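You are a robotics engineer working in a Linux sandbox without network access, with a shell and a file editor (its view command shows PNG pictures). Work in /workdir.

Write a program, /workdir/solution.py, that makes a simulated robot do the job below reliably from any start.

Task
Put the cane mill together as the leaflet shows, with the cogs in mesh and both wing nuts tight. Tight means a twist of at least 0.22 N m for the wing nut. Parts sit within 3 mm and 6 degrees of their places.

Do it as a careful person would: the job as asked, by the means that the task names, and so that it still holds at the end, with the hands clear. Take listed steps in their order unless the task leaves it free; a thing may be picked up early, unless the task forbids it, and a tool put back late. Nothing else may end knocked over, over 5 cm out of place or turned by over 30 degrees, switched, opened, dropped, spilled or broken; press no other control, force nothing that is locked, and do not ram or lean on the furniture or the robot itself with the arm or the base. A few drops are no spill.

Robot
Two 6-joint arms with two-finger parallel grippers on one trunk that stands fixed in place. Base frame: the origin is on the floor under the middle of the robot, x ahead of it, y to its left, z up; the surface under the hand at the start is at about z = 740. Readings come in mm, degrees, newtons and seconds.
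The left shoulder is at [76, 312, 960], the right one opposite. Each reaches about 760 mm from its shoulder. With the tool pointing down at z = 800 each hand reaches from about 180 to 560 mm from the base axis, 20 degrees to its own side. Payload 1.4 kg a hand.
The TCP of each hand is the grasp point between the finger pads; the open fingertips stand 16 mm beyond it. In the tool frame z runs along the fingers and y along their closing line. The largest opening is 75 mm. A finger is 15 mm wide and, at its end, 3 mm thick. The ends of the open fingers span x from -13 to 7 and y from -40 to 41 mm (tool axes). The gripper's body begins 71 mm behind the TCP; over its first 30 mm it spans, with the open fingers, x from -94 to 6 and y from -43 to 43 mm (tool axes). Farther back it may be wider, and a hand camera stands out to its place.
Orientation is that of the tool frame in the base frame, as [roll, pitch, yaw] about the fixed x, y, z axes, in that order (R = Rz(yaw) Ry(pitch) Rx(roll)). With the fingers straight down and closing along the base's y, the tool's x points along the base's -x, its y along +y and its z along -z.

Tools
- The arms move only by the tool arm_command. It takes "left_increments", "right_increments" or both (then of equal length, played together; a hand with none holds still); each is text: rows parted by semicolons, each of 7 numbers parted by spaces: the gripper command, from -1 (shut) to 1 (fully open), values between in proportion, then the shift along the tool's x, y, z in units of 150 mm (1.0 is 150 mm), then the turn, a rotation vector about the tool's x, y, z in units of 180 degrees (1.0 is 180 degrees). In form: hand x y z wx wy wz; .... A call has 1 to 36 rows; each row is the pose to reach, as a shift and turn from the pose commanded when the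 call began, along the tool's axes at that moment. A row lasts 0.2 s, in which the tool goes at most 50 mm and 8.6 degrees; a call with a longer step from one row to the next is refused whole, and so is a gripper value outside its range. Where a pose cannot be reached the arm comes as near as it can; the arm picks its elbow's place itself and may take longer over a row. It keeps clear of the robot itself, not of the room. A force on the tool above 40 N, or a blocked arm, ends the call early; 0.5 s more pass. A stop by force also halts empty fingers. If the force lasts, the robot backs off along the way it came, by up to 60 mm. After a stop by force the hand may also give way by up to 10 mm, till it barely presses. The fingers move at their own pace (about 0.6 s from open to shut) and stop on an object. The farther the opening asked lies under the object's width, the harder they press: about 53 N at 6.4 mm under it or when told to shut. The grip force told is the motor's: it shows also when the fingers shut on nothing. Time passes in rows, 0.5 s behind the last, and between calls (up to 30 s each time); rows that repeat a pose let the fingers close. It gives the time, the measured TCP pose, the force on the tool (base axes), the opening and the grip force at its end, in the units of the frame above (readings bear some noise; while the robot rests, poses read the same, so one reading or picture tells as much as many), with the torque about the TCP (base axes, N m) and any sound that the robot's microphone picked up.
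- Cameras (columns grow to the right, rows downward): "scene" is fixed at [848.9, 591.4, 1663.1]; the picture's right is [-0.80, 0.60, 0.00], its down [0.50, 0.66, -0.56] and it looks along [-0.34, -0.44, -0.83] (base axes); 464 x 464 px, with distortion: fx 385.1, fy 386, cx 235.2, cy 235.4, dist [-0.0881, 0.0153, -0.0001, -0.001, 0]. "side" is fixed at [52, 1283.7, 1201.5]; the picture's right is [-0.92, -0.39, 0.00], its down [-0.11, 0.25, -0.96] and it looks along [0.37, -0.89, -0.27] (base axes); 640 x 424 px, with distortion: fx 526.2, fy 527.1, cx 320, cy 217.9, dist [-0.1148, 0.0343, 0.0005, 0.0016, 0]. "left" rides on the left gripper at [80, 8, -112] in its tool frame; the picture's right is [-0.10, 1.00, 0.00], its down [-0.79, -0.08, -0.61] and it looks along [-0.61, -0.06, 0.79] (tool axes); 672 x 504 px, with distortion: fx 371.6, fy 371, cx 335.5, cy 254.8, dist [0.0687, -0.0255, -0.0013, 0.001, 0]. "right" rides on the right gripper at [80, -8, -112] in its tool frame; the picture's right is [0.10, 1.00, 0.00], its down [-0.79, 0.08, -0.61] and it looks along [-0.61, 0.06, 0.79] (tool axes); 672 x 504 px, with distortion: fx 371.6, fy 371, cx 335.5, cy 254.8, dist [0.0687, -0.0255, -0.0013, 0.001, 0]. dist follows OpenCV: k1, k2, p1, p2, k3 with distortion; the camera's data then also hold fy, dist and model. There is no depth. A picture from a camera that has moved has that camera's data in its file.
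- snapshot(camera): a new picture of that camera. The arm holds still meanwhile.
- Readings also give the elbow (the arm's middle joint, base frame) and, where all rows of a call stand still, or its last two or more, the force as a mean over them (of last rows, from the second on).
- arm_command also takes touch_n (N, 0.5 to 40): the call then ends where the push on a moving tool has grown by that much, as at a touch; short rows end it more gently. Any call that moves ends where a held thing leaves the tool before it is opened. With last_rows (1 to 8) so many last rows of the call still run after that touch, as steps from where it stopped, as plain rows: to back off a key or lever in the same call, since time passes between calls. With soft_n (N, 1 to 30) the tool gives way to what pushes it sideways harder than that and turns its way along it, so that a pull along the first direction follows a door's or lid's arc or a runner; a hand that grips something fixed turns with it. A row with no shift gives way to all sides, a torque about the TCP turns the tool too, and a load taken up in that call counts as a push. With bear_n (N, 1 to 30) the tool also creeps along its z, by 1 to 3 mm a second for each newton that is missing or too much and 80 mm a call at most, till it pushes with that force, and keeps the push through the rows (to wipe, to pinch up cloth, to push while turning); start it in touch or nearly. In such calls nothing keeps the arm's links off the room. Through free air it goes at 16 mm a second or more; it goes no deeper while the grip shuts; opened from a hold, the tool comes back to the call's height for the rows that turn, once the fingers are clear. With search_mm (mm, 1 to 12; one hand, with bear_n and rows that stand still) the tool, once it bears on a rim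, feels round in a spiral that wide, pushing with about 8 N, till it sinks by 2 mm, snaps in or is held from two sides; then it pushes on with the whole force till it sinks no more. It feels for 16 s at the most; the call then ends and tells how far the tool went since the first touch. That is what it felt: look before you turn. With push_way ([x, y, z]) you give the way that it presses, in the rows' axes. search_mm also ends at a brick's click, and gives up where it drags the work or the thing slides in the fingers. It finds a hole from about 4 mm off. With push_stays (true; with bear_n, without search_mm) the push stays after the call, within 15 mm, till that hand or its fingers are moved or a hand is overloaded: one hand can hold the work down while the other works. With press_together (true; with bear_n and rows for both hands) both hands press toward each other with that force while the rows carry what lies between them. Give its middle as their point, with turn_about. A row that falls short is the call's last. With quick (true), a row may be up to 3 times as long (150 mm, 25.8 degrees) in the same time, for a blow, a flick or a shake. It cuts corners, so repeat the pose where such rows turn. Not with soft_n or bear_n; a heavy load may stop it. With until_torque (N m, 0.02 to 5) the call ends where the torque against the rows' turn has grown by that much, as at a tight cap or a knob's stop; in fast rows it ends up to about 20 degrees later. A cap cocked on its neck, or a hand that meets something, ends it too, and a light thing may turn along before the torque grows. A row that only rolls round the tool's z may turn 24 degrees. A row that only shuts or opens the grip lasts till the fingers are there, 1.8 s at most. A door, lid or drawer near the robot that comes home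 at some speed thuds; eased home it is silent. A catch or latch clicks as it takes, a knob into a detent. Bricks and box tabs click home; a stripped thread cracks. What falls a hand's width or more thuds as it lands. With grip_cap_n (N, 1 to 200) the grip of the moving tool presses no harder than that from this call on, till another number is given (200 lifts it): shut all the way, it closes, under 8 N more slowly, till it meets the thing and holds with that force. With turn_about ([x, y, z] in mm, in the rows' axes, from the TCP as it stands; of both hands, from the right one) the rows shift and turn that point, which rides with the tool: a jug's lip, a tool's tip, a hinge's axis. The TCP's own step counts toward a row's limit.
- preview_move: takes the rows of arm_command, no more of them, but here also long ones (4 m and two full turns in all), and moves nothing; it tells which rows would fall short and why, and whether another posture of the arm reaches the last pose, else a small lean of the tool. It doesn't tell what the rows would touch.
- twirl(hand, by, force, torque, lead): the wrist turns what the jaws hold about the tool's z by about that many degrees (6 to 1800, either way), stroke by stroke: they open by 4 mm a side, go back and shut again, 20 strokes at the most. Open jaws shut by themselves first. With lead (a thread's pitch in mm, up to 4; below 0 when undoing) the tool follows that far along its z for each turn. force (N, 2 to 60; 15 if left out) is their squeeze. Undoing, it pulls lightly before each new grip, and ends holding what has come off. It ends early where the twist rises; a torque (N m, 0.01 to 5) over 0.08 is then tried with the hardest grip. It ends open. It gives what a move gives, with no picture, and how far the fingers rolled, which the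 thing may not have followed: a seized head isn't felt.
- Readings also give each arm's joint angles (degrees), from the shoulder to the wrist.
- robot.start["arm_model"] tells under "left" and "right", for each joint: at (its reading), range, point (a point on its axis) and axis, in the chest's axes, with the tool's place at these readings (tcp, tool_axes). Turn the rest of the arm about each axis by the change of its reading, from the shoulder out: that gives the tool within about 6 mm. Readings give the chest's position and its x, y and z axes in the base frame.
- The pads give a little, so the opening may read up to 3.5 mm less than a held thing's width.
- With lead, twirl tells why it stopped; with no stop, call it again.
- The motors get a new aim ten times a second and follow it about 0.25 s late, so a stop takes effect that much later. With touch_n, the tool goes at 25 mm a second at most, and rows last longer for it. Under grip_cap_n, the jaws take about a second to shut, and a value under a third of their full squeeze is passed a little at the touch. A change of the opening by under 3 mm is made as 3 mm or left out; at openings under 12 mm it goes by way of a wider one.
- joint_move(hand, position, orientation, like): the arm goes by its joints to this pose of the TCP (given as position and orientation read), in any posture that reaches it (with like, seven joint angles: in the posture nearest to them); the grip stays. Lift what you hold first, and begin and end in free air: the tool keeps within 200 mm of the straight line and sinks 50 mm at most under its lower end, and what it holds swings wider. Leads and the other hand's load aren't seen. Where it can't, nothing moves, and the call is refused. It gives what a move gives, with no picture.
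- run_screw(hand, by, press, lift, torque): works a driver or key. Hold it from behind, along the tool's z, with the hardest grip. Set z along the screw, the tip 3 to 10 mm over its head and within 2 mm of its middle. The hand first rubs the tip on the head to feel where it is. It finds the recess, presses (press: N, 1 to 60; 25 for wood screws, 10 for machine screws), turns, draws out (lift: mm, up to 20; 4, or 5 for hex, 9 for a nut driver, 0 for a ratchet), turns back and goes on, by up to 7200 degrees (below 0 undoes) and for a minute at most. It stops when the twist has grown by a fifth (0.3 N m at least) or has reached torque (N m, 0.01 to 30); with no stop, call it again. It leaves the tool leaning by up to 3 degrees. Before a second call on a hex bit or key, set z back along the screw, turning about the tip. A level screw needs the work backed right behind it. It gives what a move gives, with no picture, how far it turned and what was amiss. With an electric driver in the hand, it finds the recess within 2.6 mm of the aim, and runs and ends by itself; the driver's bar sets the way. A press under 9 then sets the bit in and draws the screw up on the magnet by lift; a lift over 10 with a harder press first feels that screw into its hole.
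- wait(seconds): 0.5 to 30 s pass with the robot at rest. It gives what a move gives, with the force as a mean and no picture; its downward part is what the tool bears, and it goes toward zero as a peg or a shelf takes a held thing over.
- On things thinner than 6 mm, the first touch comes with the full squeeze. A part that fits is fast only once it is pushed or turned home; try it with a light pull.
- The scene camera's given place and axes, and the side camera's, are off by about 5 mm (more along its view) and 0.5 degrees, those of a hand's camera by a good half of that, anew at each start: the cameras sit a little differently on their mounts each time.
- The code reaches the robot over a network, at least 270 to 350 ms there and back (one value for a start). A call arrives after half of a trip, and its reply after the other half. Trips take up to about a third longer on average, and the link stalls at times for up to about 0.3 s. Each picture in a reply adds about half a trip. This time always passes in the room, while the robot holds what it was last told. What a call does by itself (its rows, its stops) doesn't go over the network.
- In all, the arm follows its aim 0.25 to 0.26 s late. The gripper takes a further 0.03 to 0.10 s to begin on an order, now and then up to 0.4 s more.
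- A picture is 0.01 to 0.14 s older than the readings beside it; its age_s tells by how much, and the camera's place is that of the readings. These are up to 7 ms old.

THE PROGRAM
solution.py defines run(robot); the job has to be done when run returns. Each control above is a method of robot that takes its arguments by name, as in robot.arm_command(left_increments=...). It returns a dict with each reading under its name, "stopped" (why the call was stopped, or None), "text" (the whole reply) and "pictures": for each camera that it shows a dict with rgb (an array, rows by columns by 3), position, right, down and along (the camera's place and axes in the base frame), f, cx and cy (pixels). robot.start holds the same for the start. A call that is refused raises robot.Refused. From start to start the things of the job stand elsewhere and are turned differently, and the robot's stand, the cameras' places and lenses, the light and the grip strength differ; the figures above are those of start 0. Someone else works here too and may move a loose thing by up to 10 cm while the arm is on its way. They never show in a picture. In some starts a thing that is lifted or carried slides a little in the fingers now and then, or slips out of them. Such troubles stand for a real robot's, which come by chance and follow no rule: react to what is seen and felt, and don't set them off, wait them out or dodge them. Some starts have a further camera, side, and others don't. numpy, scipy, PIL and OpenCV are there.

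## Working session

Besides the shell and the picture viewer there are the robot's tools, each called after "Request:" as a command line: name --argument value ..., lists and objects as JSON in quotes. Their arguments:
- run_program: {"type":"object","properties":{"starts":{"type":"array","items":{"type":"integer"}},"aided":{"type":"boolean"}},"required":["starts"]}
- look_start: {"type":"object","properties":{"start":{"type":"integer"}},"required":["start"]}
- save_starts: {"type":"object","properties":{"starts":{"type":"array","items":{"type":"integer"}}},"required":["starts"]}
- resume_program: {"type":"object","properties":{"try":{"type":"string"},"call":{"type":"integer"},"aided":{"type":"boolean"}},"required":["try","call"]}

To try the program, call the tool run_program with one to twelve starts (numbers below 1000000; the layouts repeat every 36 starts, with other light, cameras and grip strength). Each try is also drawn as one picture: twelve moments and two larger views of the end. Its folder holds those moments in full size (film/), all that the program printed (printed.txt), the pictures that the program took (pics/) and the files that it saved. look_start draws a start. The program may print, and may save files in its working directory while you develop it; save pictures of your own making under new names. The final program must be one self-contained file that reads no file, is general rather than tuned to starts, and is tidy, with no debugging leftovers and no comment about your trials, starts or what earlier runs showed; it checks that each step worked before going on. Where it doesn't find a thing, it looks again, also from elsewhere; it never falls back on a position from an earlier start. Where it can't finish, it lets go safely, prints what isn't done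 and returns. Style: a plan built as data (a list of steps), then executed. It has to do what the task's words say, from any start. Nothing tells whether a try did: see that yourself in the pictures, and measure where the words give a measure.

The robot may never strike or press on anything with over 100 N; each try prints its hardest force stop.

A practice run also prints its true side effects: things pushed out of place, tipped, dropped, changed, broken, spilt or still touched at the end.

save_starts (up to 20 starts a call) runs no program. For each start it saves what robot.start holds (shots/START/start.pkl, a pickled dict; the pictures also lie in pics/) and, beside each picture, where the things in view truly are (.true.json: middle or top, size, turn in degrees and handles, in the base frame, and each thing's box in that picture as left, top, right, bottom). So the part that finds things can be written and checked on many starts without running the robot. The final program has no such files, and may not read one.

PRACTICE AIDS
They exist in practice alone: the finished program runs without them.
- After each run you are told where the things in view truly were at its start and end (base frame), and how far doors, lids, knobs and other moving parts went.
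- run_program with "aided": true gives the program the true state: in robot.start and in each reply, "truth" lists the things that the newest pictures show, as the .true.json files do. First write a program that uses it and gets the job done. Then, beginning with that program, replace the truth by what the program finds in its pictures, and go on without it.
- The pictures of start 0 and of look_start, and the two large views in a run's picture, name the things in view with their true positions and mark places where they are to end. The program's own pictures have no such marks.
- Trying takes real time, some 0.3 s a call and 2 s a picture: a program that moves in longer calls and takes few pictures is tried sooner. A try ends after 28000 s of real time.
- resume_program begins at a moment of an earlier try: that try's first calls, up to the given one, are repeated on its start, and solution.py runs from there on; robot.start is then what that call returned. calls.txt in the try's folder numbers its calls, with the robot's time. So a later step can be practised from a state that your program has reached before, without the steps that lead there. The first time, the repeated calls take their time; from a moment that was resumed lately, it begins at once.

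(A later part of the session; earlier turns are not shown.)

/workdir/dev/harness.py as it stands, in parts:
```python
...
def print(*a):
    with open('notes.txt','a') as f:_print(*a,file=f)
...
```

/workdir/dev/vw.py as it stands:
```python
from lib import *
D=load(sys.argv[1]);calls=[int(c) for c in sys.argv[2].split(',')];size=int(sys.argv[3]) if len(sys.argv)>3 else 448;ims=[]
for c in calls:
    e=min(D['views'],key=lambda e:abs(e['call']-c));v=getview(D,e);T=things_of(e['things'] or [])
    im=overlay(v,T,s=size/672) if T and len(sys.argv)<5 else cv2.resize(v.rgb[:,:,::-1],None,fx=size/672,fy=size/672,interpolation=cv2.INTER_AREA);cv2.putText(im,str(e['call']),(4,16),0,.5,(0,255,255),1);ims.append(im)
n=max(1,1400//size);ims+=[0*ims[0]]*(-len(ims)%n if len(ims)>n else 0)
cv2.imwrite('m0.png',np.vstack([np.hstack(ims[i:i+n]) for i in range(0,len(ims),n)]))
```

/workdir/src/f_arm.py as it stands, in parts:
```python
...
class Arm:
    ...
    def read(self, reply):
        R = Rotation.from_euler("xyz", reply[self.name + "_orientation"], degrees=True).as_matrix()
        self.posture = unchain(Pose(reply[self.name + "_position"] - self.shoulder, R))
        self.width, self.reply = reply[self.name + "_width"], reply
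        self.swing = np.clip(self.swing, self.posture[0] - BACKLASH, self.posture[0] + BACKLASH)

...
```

View /workdir/dev/m0.png

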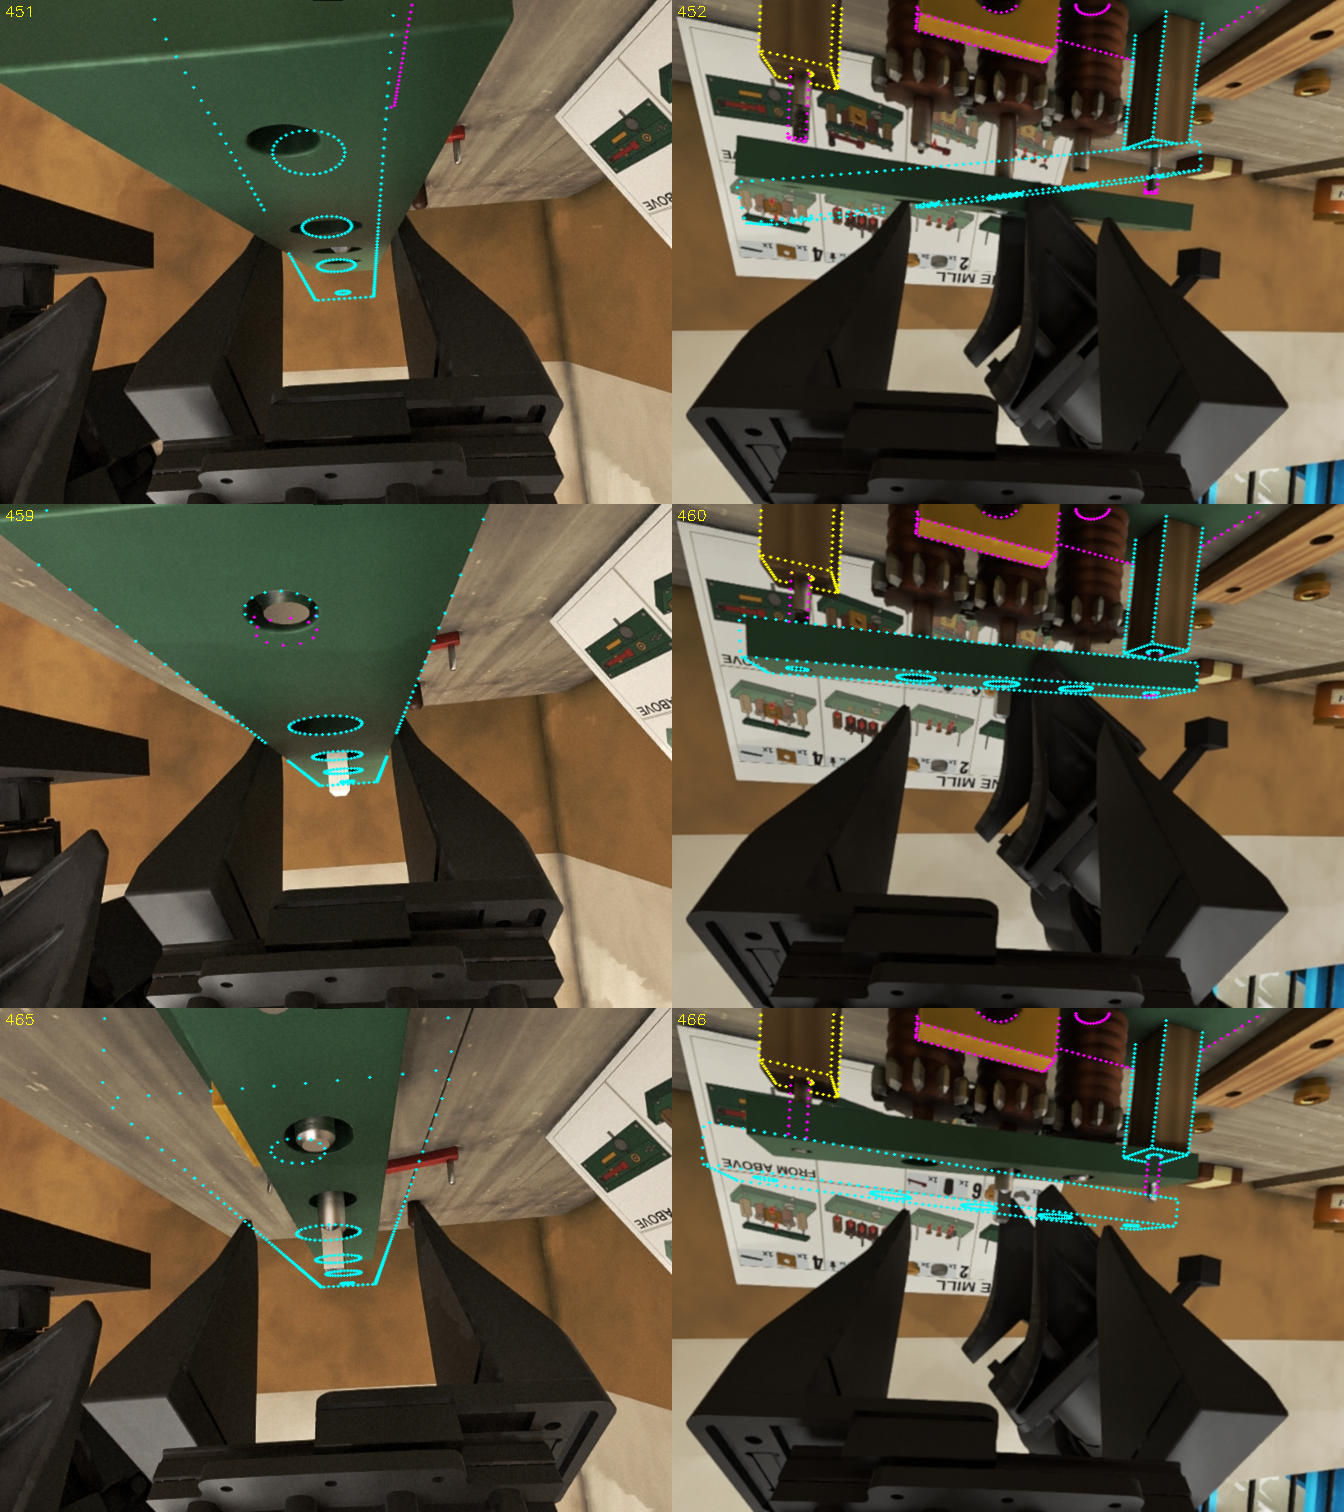

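```bash
cd /workdir; cat > /tmp/st.py <<'E'
import re,glob,sys,numpy as np,collections
np.set_printoptions(suppress=True,precision=1,linewidth=200)
def arrs(l):return [np.array(x.split(),float) for x in re.findall(r'\[([-\d. e]+)\]',l)]
ENT={'strainer':9.8,'lower bush':10.5,'post':114,'roller':14.7,'guide':10,'beam':32,'wing nut':6.5,'middle upper bush':48.5,'upper bush':15.5,'crank':14.7,'grip':31}
R=collections.defaultdict(list)
for d in sorted(sum([glob.glob(f'runs/{p}_*') for p in sys.argv[1].split(',')],[])):
    try:L=open(d+'/notes.txt').read().split('\n')
    except:continue
    step=None;cur=None
    for l in L:
        m=re.match(r'    \d+ \d+ ([a-z ]+)$',l)
        if m and m.group(1)!='gripped':step=m.group(1);continue
        w=l.split()
        if len(w)<4 or not l.startswith('    '):continue
        if w[2]=='plan':arm=w[4];pl=l
        if w[2]=='staged':cur=dict(run=d[5:],arm=arm,T=[],grip=pl.split(']')[-1]);R[step].append(cur)
        if w[2]=='sunk' and cur:cur['T'].append(np.r_[arrs(l)[0],arrs(l)[1]])
        if w[2]=='left' and cur:cur['ok']=1
for s,C in R.items():
    print(s,[len(c['T']) for c in C])
    if len(sys.argv)>2 and sys.argv[2] in s:
        for c in C:print('   ',c['run'],c['arm'],c['grip'],'ok' if c.get('ok') else 'FAIL',' '.join(f'({t[0]},{t[1]}|{t[4]},{t[5]})' for t in c['T']))
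E
python3 /tmp/st.py 027,028,029,030,031,032 beam
```

```text
None [1, 1, 1, 3, 1]Traceback (most recent call last):
  File "/tmp/st.py", line 21, in <module>
    if len(sys.argv)>2 and sys.argv[2] in s:
                           ^^^^^^^^^^^^^^^^
TypeError: argument of type 'NoneType' is not iterable
```

```bash
cd /workdir; sed -i 's/sys.argv\[2\] in s:/sys.argv[2] in (s or ""):/' /tmp/st.py; python3 /tmp/st.py 026,027,028,029,030,031,032 beam
```

```text
None [1, 2, 1, 1, 1, 3, 1]
strainer [1, 1, 2, 2, 1, 1, 2, 1, 1, 1, 1, 1, 1, 1, 1, 1, 1, 1, 1, 1]
left lower bush [1, 1, 1, 1, 1, 1, 1, 10, 10, 8, 1, 1, 1, 1, 1, 1, 1, 1, 1, 1, 1, 1, 1, 1]
middle lower bush [1, 1, 1, 1, 1, 1, 1, 6, 1, 1, 1, 1, 1, 1, 1, 1, 1, 1, 1, 1]
right lower bush [1, 1, 1, 1, 1, 1, 2, 1, 1, 1, 1, 1, 1, 1, 1, 1, 1, 1, 1]
right post [2, 1, 4, 1, 1, 1, 1, 1, 1, 1, 1, 1, 1, 12, 2, 1, 1, 1, 1, 1]
left post [10, 1, 4, 1, 1, 1, 1, 1, 1, 1, 1, 1, 1, 1, 1, 1, 1, 1, 1]
right roller [1, 1, 1, 1, 1, 1, 1, 1, 1, 1, 1, 1, 1, 1, 1, 1, 1, 1]
drive roller [1, 1, 1, 1, 1, 1, 1, 1, 1, 1, 1, 1, 1, 1, 1, 1, 1, 1, 1]
left roller [1, 10, 1, 1, 1, 1, 1, 1, 1, 1, 1, 1, 1, 1, 1, 1, 1, 1]
guide [1, 1, 4, 1, 1, 1, 1, 1, 1, 1, 1, 1, 1, 1, 1, 1, 1, 1]
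beam [1, 3, 1, 1, 1, 2, 12, 1, 1, 1, 2, 12, 12, 12, 12, 12, 12, 12, 1, 1, 1, 8, 8]
    028_start15 left  -15.0 0.0 11.0 ok (2.0,-0.7|1.7,-0.3)
    028_start21 left  -15.0 0.0 11.0 ok (-0.3,0.6|-0.1,-0.1) (0.6,1.4|-0.7,0.0) (-1.6,-1.1|0.0,-0.1)
    028_start28 left  0.0 0.0 11.0 ok (1.8,0.8|0.8,-0.1)
    028_start49 left  0.0 0.0 11.0 ok (0.5,0.1|0.7,-0.1)
    028_start59 right  15.0 0.0 11.0 ok (-0.4,-0.1|-0.4,0.1)
    028_start66 left  0.0 0.0 11.0 ok (6.3,-1.3|0.7,-0.6) (4.5,-0.8|0.1,-0.4)
    031_start113 right  15.0 0.0 11.0 FAIL (-13.0,2.5|5.3,1.0) (-14.5,4.5|4.3,1.0) (-18.7,1.2|5.6,1.6) (-11.1,7.6|7.4,0.7) (-17.2,4.9|7.4,1.0) (-9.1,8.2|3.8,0.4) (-12.3,10.5|4.9,0.6) (-10.3,-2.5|6.8,0.7) (-6.5,3.3|4.6,0.5) (-15.2,10.8|8.1,0.4) (-10.2,6.9|8.7,0.1) (-3.4,4.5|6.5,0.0)
    031_start124 left  0.0 0.0 11.0 ok (0.4,1.6|0.0,0.1)
    031_start125 left  0.0 0.0 11.0 ok (0.5,0.5|0.0,-0.0)
    031_start126 left  0.0 0.0 11.0 ok (0.7,-0.5|0.4,-0.2)
    031_start134 right  15.0 0.0 11.0 ok (-0.7,0.6|-0.4,0.1) (-0.3,0.6|0.5,-0.1)
    031_start135 left  -15.0 0.0 11.0 FAIL (7.7,2.9|-2.4,-0.5) (7.7,3.6|-2.8,-0.7) (10.2,3.4|-3.9,-0.9) (9.1,1.6|-3.5,-0.5) (6.5,3.1|-2.6,-0.5) (7.9,-0.3|-2.9,-0.8) (8.2,3.2|-2.9,-0.5) (6.8,1.3|-2.6,-0.8) (10.6,0.4|-3.7,-0.8) (8.4,4.6|-3.0,-0.5) (7.7,-0.4|-2.7,-0.9) (9.2,2.4|-3.2,-0.4)
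    031_start135 left  -15.0 0.0 11.0 FAIL (7.6,2.7|-2.4,-0.7) (9.0,3.5|-3.2,-0.8) (6.7,4.7|-2.3,-0.3) (8.7,2.4|-2.7,-0.6) (8.2,2.9|-2.7,-0.9) (9.6,0.7|-3.3,-0.9) (10.3,3.3|-3.2,-0.8) (7.4,3.1|-2.7,-1.0) (8.5,0.9|-3.0,-0.4) (10.0,5.3|-3.3,-0.8) (5.9,1.0|-2.2,-0.7) (8.9,2.4|-3.2,-0.5)
    031_start135 left  -15.0 0.0 11.0 FAIL (10.3,3.1|-2.9,-0.8) (10.9,3.2|-3.4,-0.9) (9.5,3.5|-2.9,-1.0) (12.1,3.3|-3.7,-0.9) (9.0,3.8|-3.0,-0.9) (10.4,2.7|-3.1,-1.0) (12.4,3.9|-3.8,-1.0) (9.8,3.5|-2.6,-0.9) (11.3,1.8|-3.8,-0.7) (11.3,4.9|-3.4,-0.9) (8.4,0.5|-2.7,-0.9) (12.3,3.4|-3.7,-0.7)
    031_start135 left  -15.0 0.0 11.0 FAIL (8.2,3.0|-2.4,-0.7) (8.5,3.5|-3.0,-0.7) (9.1,3.7|-3.0,-0.9) (9.4,2.8|-3.4,-0.5) (11.5,4.1|-3.7,-1.2) (9.4,1.9|-3.2,-0.8) (10.5,2.6|-3.4,-0.8) (10.3,3.1|-3.3,-1.1) (9.9,1.3|-3.1,-0.6) (11.9,5.1|-3.8,-0.8) (9.0,1.6|-3.1,-0.8) (11.2,3.2|-3.7,-0.6)
    031_start135 left  -15.0 0.0 11.0 FAIL (9.0,3.1|-2.8,-0.8) (10.7,7.9|-3.3,-0.6) (8.0,3.0|-2.7,-0.7) (10.7,3.0|-3.4,-0.8) (9.2,4.2|-2.9,-0.8) (12.1,4.5|-3.6,-1.1) (9.7,5.6|-2.9,-0.5) (8.4,4.1|-2.2,-0.9) (9.3,1.3|-2.5,-0.4) (9.2,6.5|-2.5,-0.7) (8.2,2.3|-2.4,-0.7) (11.3,3.2|-3.1,-0.5)
    031_start135 left  -15.0 0.0 11.0 FAIL (9.2,3.0|-2.6,-0.7) (10.2,4.3|-3.1,-0.9) (9.2,3.1|-3.0,-1.0) (11.5,3.5|-3.5,-0.8) (9.2,5.1|-2.9,-0.9) (11.7,4.2|-3.6,-1.0) (12.0,3.7|-3.8,-0.5) (10.3,1.8|-2.6,-1.2) (11.9,2.4|-4.3,-0.8) (10.1,4.6|-3.5,-0.9) (9.6,3.4|-3.3,-0.9) (12.5,2.7|-4.3,-0.9)
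    031_start135 left  -15.0 0.0 11.0 FAIL (9.4,3.6|-3.1,-0.7) (10.2,4.0|-3.7,-0.7) (9.2,2.7|-3.5,-0.8) (12.1,3.1|-4.4,-0.9) (11.9,3.4|-4.3,-1.2) (11.4,2.0|-4.2,-1.1) (10.9,4.4|-3.9,-0.6) (11.9,4.0|-4.4,-1.2) (13.0,2.6|-4.9,-1.0) (14.4,5.3|-5.2,-1.1) (11.2,3.5|-4.2,-1.1) (11.4,3.5|-4.5,-0.6)
    032_start149 right  -15.0 0.0 11.0 ok (-0.8,1.7|-0.5,-0.1)
    032_start160 left  0.0 0.0 11.0 ok (0.6,1.1|-0.0,0.1)
    032_start163 left  0.0 0.0 11.0 ok (0.3,-0.6|0.3,0.1)
    032_start171 left  15.0 0.0 11.0 ok (0.2,1.2|0.1,-0.1) (0.5,1.7|-0.4,-0.0) (-0.5,-0.3|0.3,-0.1) (1.2,0.7|-0.5,0.0) (0.2,2.0|0.4,0.0) (-0.4,-1.1|0.1,0.0) (2.4,2.1|-1.0,0.0) (-1.4,1.7|1.2,-0.1)
    032_start171 left  15.0 0.0 11.0 ok (-0.2,-0.1|0.3,0.1) (-0.1,-1.0|-0.2,-0.1) (-1.1,0.3|0.5,0.0) (0.8,-1.0|-0.6,0.1) (-0.8,1.8|0.7,0.0) (-1.2,-1.1|0.2,0.2) (2.3,1.5|-0.7,0.0) (-1.8,1.9|1.3,-0.1)
right wing nut [1, 1, 1, 1, 1, 4, 1, 4, 1, 1, 1, 1, 1, 2]
left wing nut [4, 3, 1, 1, 3, 1, 1, 3, 1, 1, 1, 1, 1, 3]
right upper bush [1, 1, 1, 1, 1, 2, 1, 1, 1, 1, 1, 1, 1, 1]
middle upper bush [1, 1, 1, 1, 1, 1, 1, 1, 9, 1, 1, 1, 1, 1, 1]
left upper bush [1, 1, 1, 2, 1, 1, 1, 2, 1, 1, 1, 1, 1, 2, 1]
crank [1, 1, 1, 1, 10, 10, 10, 1, 1, 1, 3, 1, 1, 1, 1, 1, 2]
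grip [1, 1, 1, 1, 3, 3, 1, 1, 1, 1, 1, 1, 12, 12, 12, 1, 1, 1, 1]
```

```bash
cd /workdir/dev; cat lg.py; python3 lg.py 032_start160 58 68 | cut -c1-260; python3 vw.py 032_start160 57,58,67 672 raw; grep -l "passed its limit" ../runs/0[23]*/notes.txt | while read f; do echo $f; grep -B2 "passed its limit" $f | cut -c1-120; done
```

```text
from lib import *
D=load(sys.argv[1]);a,b=int(sys.argv[2]),int(sys.argv[3]);B=Pose(*D['bed'])
np.set_printoptions(precision=1)
for e in D['log']:
    if a<=e['call']<=b:
        if e['k']=='view':print(e['call'],'view',os.path.basename(e['file']),e['caller'][-2:])
        else:print(e['call'],round(e['t']),e['arm'][0],e['caller'][-2:],e['rows'],'at',B.inv()(e['tool']),'w',e['width'],'lead',e['sent']-e['q'],'bias',e['bias'],'F',np.array(e['force']),*[t[:60] for t in e['text']])
58 view 075_left.png ['look', 'picture']
59 158 r ['feel_in', 'aim'] 9 at [-44.8 -54.7  31.2] w 42.5 lead [ 0.1  0.1 -0.4 -0.  -0.1 -0.1] bias [-0.  -0.  -0.3  0.  -0.  -0.1] F [-1.1 -1.4 -0.7]
60 161 r ['feel_in', 'aim'] 9 at [-45.2 -54.2  31.5] w 42.5 lead [-0.   0.  -0.4  0.1 -0.1 -0.1] bias [-0.  -0.  -0.3  0.  -0.  -0.1] F [-0.5 -2.7 -0.7]
61 163 r ['feel_in', 'sink'] 6 at [-43.1 -56.5  20.2] w 42.5 lead [-0.1  1.4 -0.4  0.2 -0.  -0.2] bias [-0.  -0.  -0.3  0.  -0.  -0.1] F [-1.5 -2.  -0.1]
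62 165 r ['feel_in', 'press'] 5 at [-43.1 -57.1  18.8] w 42.5 lead [-0.   3.   1.1  2.2  0.  -0.1] bias [-0.  -0.  -0.3  0.  -0.  -0.1] F [-1.5 -1.5  5.4]
65 168 r ['let_go', 'slacken'] 3 at [-42.  -58.   16.7] w 62.5 lead [ 0.   0.  -0.2 -0.  -0.  -0.1] bias [-0.  -0.  -0.3  0.  -0.  -0.1] F [-1.2 -1.3 -0.4] stops so far: 1, the hardest at 40 N
66 170 r ['slide', 'follow'] 6 at [-42.2 -57.3  44.3] w 62.5 lead [ 0.  -1.7 -0.7  0.4 -0.1 -0.1] bias [-0.  -0.  -0.3  0.  -0.  -0.1] F [-0.5 -0.3 -1.5] stops so far: 1, the hardest at 40 N
67 view 086_right.png ['look', 'picture']
68 view 087_left.png ['look', 'picture']
../runs/021_start33/notes.txt
   66 free [111.7  -1.  108.5] yaw -14.1 tilt 1.2 [np.float64(0.61), np.float64(0.65)]
   70 over [111.8  -0.5 108.2] yaw -13.7 tilt 0.8 [np.float64(0.58), np.float64(0.49)]
      stopped stopped in row 3 (right hand): the force on the tool passed its limit at 40 N (the reading []
../runs/028_start59/notes.txt
    792 1876 sunk [ 0.2 -0.1 43.6] [-1.6  0.5 -1. ] F [-2.7  1.5 -0.6]
    793 1878 pressed [-2.8 -4.4 32.1] [-3.3  1.6 -0.9] F [-0.1 -0.4  1.9]
      stopped stopped in row 5 (left hand): the force on the tool passed its limit at 40 N (the readings []
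../runs/031_start134/notes.txt
    358 857 pressed [ 0.7 -1.3 95.4] [-3.  -0.3  0. ] F [0.4 1.1 3.9]
    359 861 home [ 0.3 -2.1 -1.2] [-1.  -0.1 -0.3] F [-1.4  0.2 12.6]
      stopped stopped in row 2 (right hand): the force on the tool passed its limit at 40 N (the reading []
../runs/032_start160/notes.txt
    61 163 sunk [ 0.9 -0.7  5.2] [-0.5  0.1  0. ] F [-1.5 -2.  -0.1]
    62 165 pressed [ 0.9 -1.4  3.7] [-0.8 -0.   0.1] F [-1.5 -1.5  5.4]
      stopped stopped in row 2 (right hand): the force on the tool passed its limit at 40 N (the reading []
```

View /workdir/dev/m0.png

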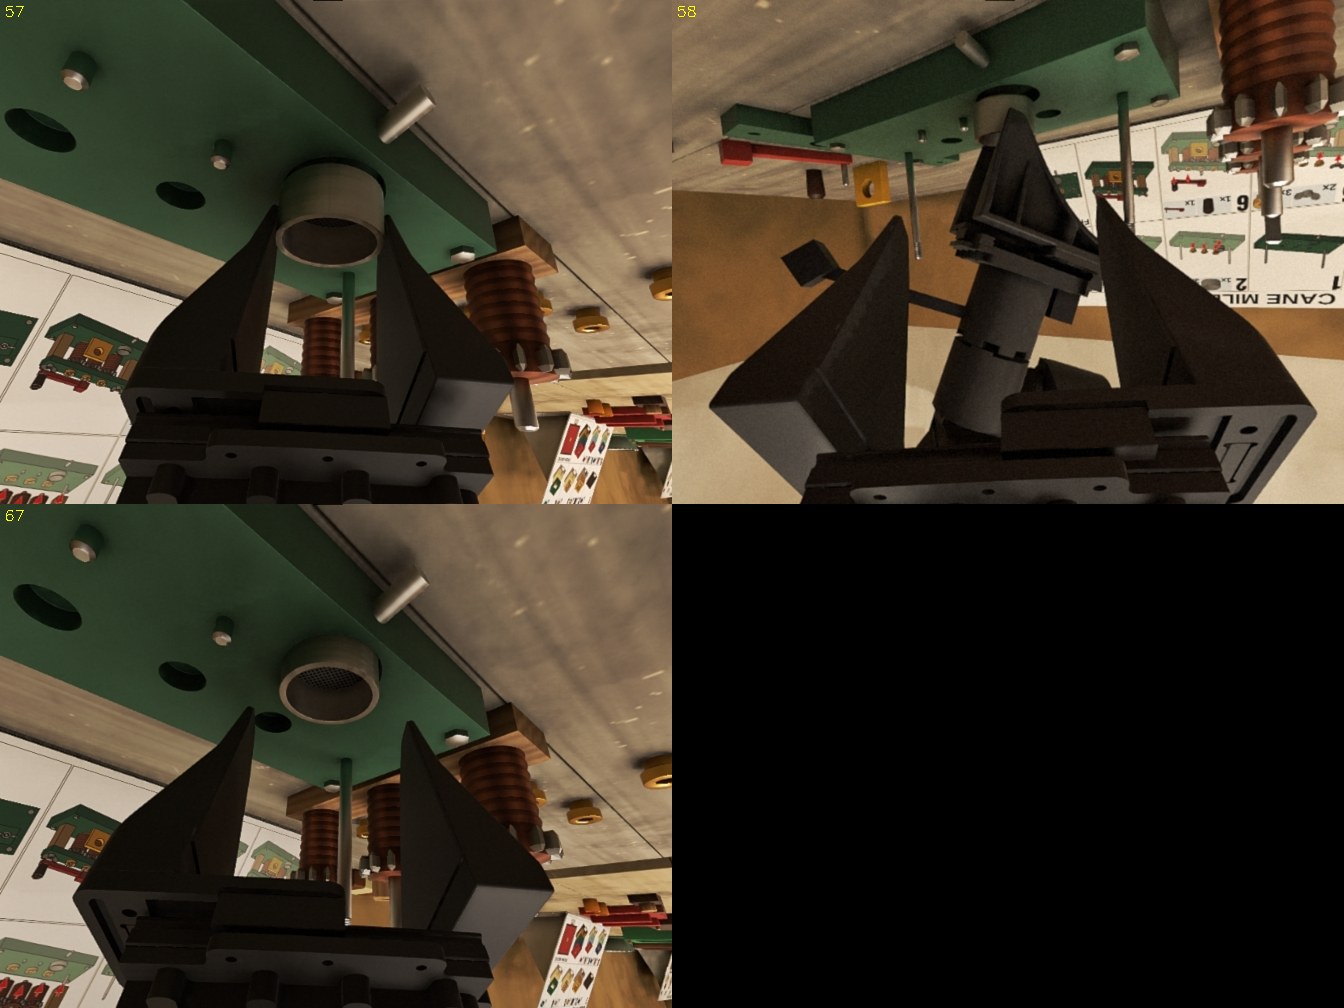

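```bash
cd /workdir; sed -n 62,67p runs/032_start160/calls.txt | cut -c1-700; cat runs/032_start160/printed.txt | head
```

```text
62 164.7 s arm_command
63 165.9 s arm_command
64 166.9 s joint_move
65 167.9 s joint_move
66 170.0 s arm_command
67 170.4 s snapshot
```

```bash
cd /workdir; for f in runs/0[23]*/notes.txt; do n=$(grep -c " took " $f); s=$(grep -E "slipped|left the tool|leaves the tool|has left" $f | grep -v LETTING | cut -c1-90 | tr '\n' '|'); l=$(grep -c LETTING $f); echo "$(dirname $f | cut -c6-) took=$n let=$l $s"; done | awk '$2!="took=0"'
```

```text
020_start13 took=1 let=0 
020_start30 took=1 let=0 
020_start33 took=1 let=0 
020_start4 took=1 let=0 
020_start9 took=1 let=0 
021_start13 took=1 let=0 
021_start30 took=2 let=0 
021_start33 took=1 let=0 
021_start4 took=3 let=0 
024_start36 took=14 let=0       stopped stopped in row 9 (right hand): the held thing left the tool; the commanded p|    447 1002 stroke 14 0.6 4.2 [ 0.6 -0.4  2.8] 65.6 25.1 15.2 [0.1 0.  0.1] [-6. -1.  1.]|      stopped stopped in row 8 (left hand): the held thing left the tool; the commanded po|    554 1266 stroke 2 0.6 0.6 [-0.   0.2  7.1] 21.4 -5.7 15.5 [ 0.  -0.1 -0. ] [-1.  0.  1|      stopped stopped in row 8 (left hand): the held thing left the tool; the commanded po|    572 1306 stroke 7 0.6 4.7 [0.  0.1 6.4] 22.3 -9.1 15.0 [ 0.  -0.1 -0. ] [-3. -1.  7.] |      stopped stopped in row 7 (left hand): the held thing left the tool; the commanded po|    619 1418 stroke 20 0.6 3.6 [-0.1  0.2  4. ] 22.3 0.5 15.2 [ 0.  -0.1 -0. ] [-3.  0.  2|      stopped stopped in row 8 (left hand): the held thing left the tool; the commanded po|    626 1433 stroke 22 0.6 5.0 [-0.1  0.2  3.9] 21.4 -1.1 15.2 [ 0.  -0.1 -0. ] [6. 1. 2.]|      stopped stopped in row 7 (left hand): the held thing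 left the tool; the commanded po|    633 1448 stroke 24 0.6 5.2 [0.  0.1 3.8] 21.4 5.2 15.0 [ 0.  -0.1 -0. ] [7. 4. 1.] [ 2|      stopped stopped in row 7 (left hand): the held thing left the tool; the commanded po|    640 1462 stroke 26 0.6 3.2 [-0.1  0.1  4.1] 21.5 7.9 15.5 [ 0.  -0.1 -0. ] [-4.  2. -4|
024_start40 took=12 let=0       stopped stopped in row 9 (right hand): the held thing left the tool; the commanded p|    447 1064 stroke 1 0.3 29.5 [-0.6  0.4  7.3] 7.5 -22.9 15.4 [ 0.4  0.1 -0.2] [11. -6.  |      stopped stopped in row 7 (right hand): the held thing left the tool; the commanded p|    542 1305 stroke 26 0.2 2.3 [ 0.5 -0.2  5.3] 66.1 48.4 15.7 [ 0.4  0.1 -0.2] [2. 4. 1.]|
024_start45 took=14 let=0       stopped stopped in row 10 (right hand): the held thing left the tool; the commanded |    441 1046 stroke 2 0.3 0.0 [ 0.2 -0.1  4.9] 66.8 17.8 15.5 [-0.1  0.2  0. ] [ 7. -1.  0|      stopped stopped in row 8 (right hand): the held thing left the tool; the commanded p|    449 1063 stroke 4 0.3 -18.9 [0.2 0.  4.9] 47.9 18.4 17.6 [-0.1  0.2  0. ] [2. 0. 1.] [|      stopped stopped in row 9 (right hand): the held thing left the tool; the commanded p|    489 1172 stroke 15 0.3 0.7 [ 0.  -0.1  1.6] 67.1 32.4 15.1 [-0.1  0.2  0. ] [0. 3. 1.]|      stopped stopped in row 8 (right hand): the held thing left the tool; the commanded p|    539 1304 stroke 28 0.2 1.9 [ 0.5 -0.1 -1.8] 68.9 64.1 13.7 [-0.1  0.2  0. ] [5. 3. 7.]|
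024_start49 took=1 let=0 TROUBLE the strainer has slipped out of the fingers 46|TROUBLE the strainer has slipped out of the fingers 46|
024_start56 took=11 let=0 
024_start59 took=11 let=0 
024_start66 took=2 let=0 TROUBLE the bush has slipped out of the fingers 81|TROUBLE the bush has slipped out of the fingers 81|
024_start69 took=12 let=0 
026_start59 took=4 let=0       stopped stopped in row 3 (right hand): the held thing left the tool; the commanded p|    393 901 stroke 0 0.7 0.3 [-0.2 -0.3  8. ] 70.0 91.0 69.8 41.4 15.3 [5. 4. 5.] [ 2.   1|
027_start59 took=7 let=0       stopped stopped in row 3 (right hand): the held thing left the tool; the commanded p|      stopped stopped in row 3 (right hand): the held thing left the tool; the commanded p|      stopped stopped in row 12 (left hand): the held thing left the tool; the commanded p|    535 1260 stroke 0 0.6 -8.9 [ 1.  -0.4  8.4] 69.3 46.4 -70.0 41.6 15.3 [ 2. -4.  1.] [-|      stopped stopped in row 3 (left hand): the held thing left the tool; the commanded po|
028_start15 took=21 let=0 beam: the beam has slipped out of the fingers|
028_start2 took=5 let=0 middle lower bush: the bush has slipped out of the fingers|right lower bush: the bush has slipped out of the fingers|
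028_start21 took=25 let=0 
028_start28 took=23 let=0 
028_start49 took=22 let=0 crank: the crank has slipped out of the fingers|
028_start59 took=21 let=0 
028_start66 took=21 let=0 beam: the beam has slipped out of the fingers|left wing nut: the wing nut has slipped out of the fingers|
028_start8 took=6 let=0 
029_start100 took=1 let=1 strainer: the strainer has slipped out of the fingers|
029_start101 took=1 let=1 right roller: the side roller has slipped out of the fingers|
029_start102 took=1 let=0 
029_start103 took=1 let=0 
030_start105 took=8 let=4 right roller: the side roller has slipped out of the fingers|right post: the post has slipped out of the fingers|guide: the guide has slipped out of the fingers|left lower bush: the bush has slipped out of the fingers|
030_start106 took=6 let=4 right wing nut: the wing nut has slipped out of the fingers|crank: the crank has slipped out of the fingers|left wing nut: the wing nut has slipped out of the fingers|
030_start107 took=12 let=4 beam: the beam has slipped out of the fingers|drive roller: the drive roller has slipped out of the fingers|right wing nut: the wing nut has slipped out of the fingers|left lower bush: the bush has slipped out of the fingers|
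031_start113 took=59 let=0 beam: the beam has slipped out of the fingers|beam: the beam has slipped out of the fingers|
031_start114 took=81 let=0 
031_start124 took=21 let=0 
031_start125 took=21 let=0 
031_start126 took=28 let=0       stopped stopped in row 8 (right hand): the held thing left the tool; the commanded p|    428 1065 stroke 91.9 68.9 16.6 15.6 -3.0 ght hand): the held thing left the tool; the |      stopped stopped in row 36 (right hand): the held thing left the tool; the commanded |    503 1267 stroke 56.2 84.3 -38.5 15.6 -3.0 ight hand): the held thing left the tool; th|
031_start127 took=9 let=0 
031_start134 took=26 let=0 right post: the post has slipped out of the fingers|beam: the beam has slipped out of the fingers|      stopped stopped in row 3 (left hand): the held thing left the tool; the commanded po|middle upper bush: the bush has slipped out of the fingers|crank: the crank has slipped out of the fingers|
031_start135 took=20 let=0 
032_start149 took=20 let=0 
032_start160 took=21 let=0 
032_start163 took=23 let=0 
032_start171 took=23 let=0 
```

```bash
cd /workdir; for r in 030_start105 030_start106 030_start107 031_start134 031_start113; do echo "=== $r"; grep -E "^[a-zA-Z!]|examined|sought|LETTING|shove|ENOUGH" runs/$r/notes.txt | cut -c1-130 | head -48; done
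```

```text
=== 030_start105
    49 128 LETTING FALL side roller [518.1  31.3 905.5]
!! heard thud
right roller: the side roller has slipped out of the fingers
    53 134 sought [529.9  23.7 740. ]
    55 137 sought [552.4 121.1 740. ]
    57 143 sought [640. 150. 740.]
    59 149 sought [380. 150. 740.] 0.4 823.3 493.1 761.8 84.0
    62 158 sought [ 640. -150.  740.]
    64 163 sought [ 380. -150.  740.]
    67 171 sought [640. 430. 740.]
    69 175 sought [380. 430. 740.]
    71 180 sought [ 640. -430.  740.]
    73 186 sought [ 380. -430.  740.]
    75 192 sought [640. 150. 740.]
    77 197 sought [380. 150. 740.]
    80 207 sought [ 640. -150.  740.]
    82 213 sought [ 380. -150.  740.] 0.5 461.8 177.1 773.2 0.0
    87 226 examined side roller -0.1 [465.  198.2 771.3] 26.7 [-0.2  0.4  0.9] 0.0 0.0 -7.4 84.0 -8.1 84.0 -8.2 83.0 -8.6 21.0
    89 234 sought [640. 430. 740.]
    91 239 sought [380. 430. 740.]
    93 245 sought [ 640. -430.  740.]
    95 251 sought [ 380. -430.  740.]
right roller: the side roller is nowhere to be seen
    97 258 sought [529.9  23.7 740. ] 0.3 705.8 20.9 739.1 0.1
    101 265 examined side roller 0.3 [703.9  20.9 739.6] 0.3 [0. 0. 1.] 0.2 0.1 29.8 1.0 14.0 82.0 12.6 79.0 10.5 82.0
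    103 273 sought [552.4 121.1 740. ]
    105 276 sought [640. 150. 740.]
    107 282 sought [380. 150. 740.]
    110 291 sought [ 640. -150.  740.] 0.4 857.4 530.5 758.2 84.0
    113 299 sought [ 380. -150.  740.]
    116 307 sought [640. 430. 740.]
    118 313 sought [380. 430. 740.]
    120 318 sought [ 640. -430.  740.]
    122 322 sought [ 380. -430.  740.]
    124 327 sought [640. 150. 740.]
    126 331 sought [380. 150. 740.]
    129 340 sought [ 640. -150.  740.]
    131 346 sought [ 380. -150.  740.]
    134 354 sought [640. 430. 740.] 0.4 874.0 593.4 760.0 84.0
    136 358 sought [380. 430. 740.]
    138 363 sought [ 640. -430.  740.]
    140 367 sought [ 380. -430.  740.]
right roller: the side roller is nowhere to be seen
    142 372 sought [529.9  23.7 740. ]
    144 376 sought [552.4 121.1 740. ]
    146 381 sought [640. 150. 740.]
    148 387 sought [380. 150. 740.]
    151 398 sought [ 640. -150.  740.]
=== 030_start106
    48 120 LETTING FALL wing nut [ 418.6 -412.5  746.7]
right wing nut: the wing nut has slipped out of the fingers
    57 138 examined wing nut 0.8 [ 418.4 -415.5  740.5] 0.2 [ 0. -0.  1.] 0.3 0.3 75.3 0.0 72.5 180.0 71.2 180.0 69.4 0.0
    75 186 ENOUGH right wing nut
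    87 216 LETTING FALL crank [ 435.3 -213.7  880.5]
!! heard thud
crank: the crank has slipped out of the fingers
    91 221 sought [ 436.1 -213.4  740. ] 0.6 425.7 -238.3 736.5 0.2
    95 232 examined crank 1.2 [ 426.  -238.5  733.7] 1.3 [-0. -0.  1.] 0.8 0.8 120.2 1.0 120.2 1.0 114.5 1.0 114.4 1.0
    111 282 ENOUGH crank
    121 304 LETTING FALL grip [ 495.6 -456.7  749.6]
    131 329 ENOUGH grip
left wing nut: the wing nut is not where it was
    138 350 examined wing nut -0.1 [336.9  39.2 752.9] 90.0 [1.  0.3 0. ] 0.0 0.0 -10.9 90.0 -10.9 90.0 -11.0 90.0 -11.8 90.0
    140 362 sought [354.6  38.1 740. ] 0.5 291.3 100.3 740.2 0.0 0.6 853.9 382.5 748.7 90.0 0.6 848.2 380.2 752.5 120.0 0.5 289.0 
    144 374 examined wing nut 0.9 [291.3 100.9 740.7] 0.6 [-0. -0.  1.] 0.5 0.2 85.5 1.0 85.5 1.0 85.5 1.0 80.5 180.0
    155 407 LETTING FALL wing nut [316.9  94.3 802.2]
left wing nut: the wing nut has slipped out of the fingers
    161 417 examined wing nut 0.8 [315.2  96.9 740.9] 0.6 [-0. -0.  1.] 0.5 0.2 72.8 0.0 71.1 3.0 70.1 0.0 67.5 0.0
    177 458 ENOUGH left wing nut
real 659 cpu 100 MB 339
=== 030_start107
    52 133 LETTING FALL beam [ 457.1 -100.9  909.5]
beam: the beam has slipped out of the fingers
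    57 142 sought [460.4 -99.  740. ] 0.4 368.4 -172.3 739.9 0.0
    61 152 examined beam 0.6 [ 372.6 -169.   747.1] 19.5 [-0.3  0.   0.9] 0.4 0.3 43.7 15.0 40.0 12.0 38.8 3.0 34.8 1.0
beam: the beam is not where it was
    85 214 examined beam 0.8 [352.5  41.5 739.9] 0.3 [-0.  0.  1.] 0.6 0.5 71.9 0.0 71.8 0.0 65.8 0.0 60.6 1.0
beam: the beam is not where it was
    91 233 examined beam 0.7 [352.2  41.5 740.5] 0.2 [-0.  0.  1.] 0.6 0.5 72.5 0.0 69.1 0.0 66.7 0.0 55.6 1.0
beam: the beam is not where it was
    97 252 examined beam 0.7 [352.4  41.5 740. ] 0.1 [-0.  0.  1.] 0.6 0.5 68.6 0.0 68.4 0.0 66.4 0.0 66.4 0.0
beam: the beam is not where it was
    110 291 LETTING FALL drive roller [490.7 154.5 929.6]
!! heard thud
drive roller: the drive roller has slipped out of the fingers
    114 298 sought [487.3 155.  740. ] 0.6 387.7 85.0 759.7 84.0
    118 306 examined drive roller 0.9 [388.   84.7 758.7] 83.7 [0.3 0.9 0.1] 0.6 0.6 89.1 84.0 89.0 84.0 69.8 89.0 69.5 89.0
    140 371 examined drive roller 0.9 [383.7 -19.8 772. ] 80.9 [-0.5  0.9  0.2] 0.5 0.6 94.1 81.0 71.3 85.0 70.4 77.0 68.1 85.0
drive roller: the drive roller has not stayed where it was set down
    164 438 examined drive roller 0.5 [437.5  31.  763.4] 72.3 [-0.9 -0.4  0.3] 0.5 0.5 41.6 84.0 39.4 84.0 38.7 85.0 38.3 58.0
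    166 448 sought [365.8  50.9 740. ] 0.5 436.2 27.5 759.8 84.0
    171 463 examined drive roller 0.9 [437.4  26.8 757.7] 83.0 [-0.8 -0.6  0.1] 0.6 0.6 90.0 83.0 85.1 83.0 84.9 83.0 82.8 97.0
drive roller: the drive roller has not stayed where it was set down
    194 526 examined drive roller 0.8 [415.1  49.8 756.9] 82.6 [-0.2 -1.   0.1] 0.6 0.6 69.3 82.0 51.9 84.0 51.3 84.0 50.0 84.0
drive roller: the drive roller is not where it was
    201 563 examined drive roller 0.9 [413.3  41.6 758. ] 83.3 [-0.2 -1.   0.1] 0.5 0.6 84.6 83.0 84.6 83.0 67.9 84.0 63.3 87.0
    222 634 examined drive roller 0.9 [331.8  -5.5 758.1] 83.3 [ 0.5 -0.9  0.1] 0.6 0.5 87.5 83.0 86.7 83.0 69.9 97.0 65.7 80.0
drive roller: the drive roller has not stayed where it was set down
    250 704 LETTING FALL wing nut [ 421.2 -341.3  789.4]
right wing nut: the wing nut has slipped out of the fingers
    256 716 examined wing nut 0.9 [ 420.4 -340.3  743. ] 0.3 [ 0. -0.  1.] 0.3 0.3 82.8 0.0 82.7 0.0 76.5 0.0 76.4 1.0
    269 749 ENOUGH right wing nut
    280 782 LETTING FALL bush [438.1  87.9 890.7]
!! heard thud
left lower bush: the bush has slipped out of the fingers
    284 787 sought [438.7  87.6 740. ] 0.4 382.2 83.3 740.0 0.0 0.4 369.0 83.7 754.0 90.0 0.6 371.8 83.2 748.4 66.9
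    288 797 examined bush 1.0 [372.   83.1 747.8] 66.4 [ 0.9 -0.1  0.4] 0.8 0.7 97.8 66.0 95.7 67.0 92.6 68.0 91.5 67.0
real 1177 cpu 188 MB 356
=== 031_start134
right post: the post has slipped out of the fingers
    161 409 sought [468. 369. 740.] 0.3 603.2 268.6 777.2 90.0
    165 420 examined post 0.2 [603.9 268.5 777.2] 89.5 [-0.1 -1.   0. ] 22.8 90.0 21.2 1.0 20.8 0.0 18.3 98.0 12.3 99.0 13.2 95.0 
    167 430 sought [457.4 442.4 740. ]
    169 434 sought [380. 430. 740.] 0.5 401.2 368.1 752.2 90.1
    173 444 examined post 1.1 [400.1 368.2 750.8] 90.3 [-0.9  0.4 -0. ] 106.8 90.0 104.7 90.0 104.6 90.0 102.4 92.0 79.0 88.0 51.9
    194 505 examined post 1.1 [347.4  26.8 735.3] 0.1 [0. 0. 1.] 113.4 0.0 113.3 0.0 113.3 0.0 113.2 0.0 107.4 180.0 56.6 179.0 61
right post: the post does not go into its place
beam: the beam has slipped out of the fingers
    526 1252 sought [ 522.8 -166.5  740. ] 0.7 540.5 -160.9 738.2 0.1
    530 1259 examined beam 1.4 [ 535.  -161.8  741.7] 0.5 [0. 0. 1.] 137.2 0.0 137.2 0.0 131.4 1.0 131.2 1.0 125.6 179.0 -14.0 178
middle upper bush: the bush has slipped out of the fingers
    951 2268 examined bush 1.2 [692.5 409.8 737.4] 0.2 [-0. -0.  1.] 118.1 0.0 118.0 0.0 117.7 0.0 88.4 0.0 57.0 178.0 117.7 0.0 7
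crank: the crank has slipped out of the fingers
    1046 2491 examined crank 1.2 [340.1 -34.  737. ] 0.6 [0. 0. 1.] 123.7 1.0 123.2 1.0 117.9 1.0 117.9 1.0 90.9 179.0 -13.2 179.0
grip: the grip does not go into its place
grip: the grip does not go into its place
!! heard thud
grip: the grip is not where it was
no checkpoint ValueError('<<run_path>.Thing object at 0x7f0968583380> is not in list')
    1345 3143 sought [549.7 -63.9 740. ] 0.6 493.1 -108.6 750.7 87.0
    1349 3155 examined grip 1.1 [ 493.4 -108.7  750.8] 86.9 [ 0.2 -1.   0.1] 107.9 87.0 107.6 87.0 101.4 87.0 101.3 87.0 81.4 101.
grip: the grip does not go into its place
!! heard thud
grip: the grip is not where it was
    1497 3476 examined grip -0.2 [344.2  28.7 737. ] 0.2 [0. 0. 1.] -16.4 87.0 -16.5 87.0 -16.6 87.0 -16.8 87.0 -22.5 84.0 -24.5 3
    1499 3483 sought [342.3  28.6 740. ]
    1501 3486 sought [342.3  28.6 740. ] 0.4 448.3 253.1 772.7 87.0
    1505 3497 examined grip 0.0 [448.7 254.1 772.7] 87.1 [ 1.  -0.2  0.1] -4.0 88.0 -6.6 0.0 -6.8 93.0 -7.3 87.0 -90.2 94.0 -8.5 8
    1507 3505 sought [380. 150. 740.]
    1510 3514 sought [ 380. -150.  740.]
    1513 3522 sought [640. 150. 740.]
    1516 3532 sought [ 640. -150.  740.]
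    1519 3540 sought [380. 430. 740.]
    1521 3543 sought [ 380. -430.  740.]
    1523 3549 sought [640. 430. 740.] 0.3 840.6 530.9 739.7 0.0 0.3 827.5 524.0 751.0 87.0
    1525 3554 sought [ 640. -430.  740.] 0.2 807.6 601.8 739.2 0.0
    1527 3560 sought [380. 150. 740.]
    1530 3568 sought [ 380. -150.  740.]
    1533 3577 sought [640. 150. 740.] 0.3 446.5 210.0 739.5 0.0
    1537 3590 examined grip 0.1 [431.2 191.5 747.5] 87.9 [0. 1. 0.] 2.1 89.0 -0.8 94.0 -3.2 83.0 -3.3 87.0 -9.2 68.0 2.1 89.0 -6.8
    1540 3603 sought [ 640. -150.  740.]
    1543 3613 sought [380. 430. 740.]
    1545 3616 sought [ 380. -430.  740.]
    1547 3621 sought [640. 430. 740.]
    1549 3625 sought [ 640. -430.  740.]
grip: the grip is nowhere to be seen
TROUBLE practice time is up 1549
=== 031_start113
beam: the beam does not go into its place
beam: the beam has slipped out of the fingers
    510 1248 examined beam 1.4 [448.4 401.4 740.8] 0.4 [ 0. -0.  1.] 137.3 0.0 137.3 0.0 131.3 0.0 131.3 0.0 125.5 179.0 -7.1 178.
beam: the beam cannot be brought to its place
beam: the beam cannot be brought to its place
beam: the beam cannot be brought to its place
beam: the beam has slipped out of the fingers
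    1133 2431 examined beam 1.4 [445.9 399.9 742.8] 0.2 [0. 0. 1.] 132.7 0.0 132.7 0.0 126.8 0.0 126.8 0.0 116.9 180.0 -6.9 178.0 
beam: the beam cannot be brought to its place
TROUBLE the step 'beam' keeps failing 1306
real 4268 cpu 363 MB 340
```

```bash
cd /workdir; ls; ls dev | head -80; find . -iname "*leaf*" | head
```

```text
dev
pics
runs
shots
solution.py
src
src_024
src_028
start0
S5.pkl
__pycache__
an1.py
an2.py
an3.py
an4.py
an5.py
an6.py
bed.pkl
beds0.pkl
build.py
col.pkl
ed.py
fake.py
fitarm.py
fitbed.py
fitfinger.py
fitfinger0.py
fitnut.py
fitparts.py
fitparts2.py
fitparts3.py
frame5.py
harness.py
kin0.py
lg.py
lib.py
m0.png
m1.png
m2.png
mont.py
sba.py
src_v1
t1.py
t10.py
t11.py
t12.py
t13.py
t2.py
t3.py
t4.py
t5.py
t6.py
t7.py
t8.py
t9.py
views5.pkl
views5t.pkl
vw.py
x1.py
x2.py
x3.py
xp.py
```

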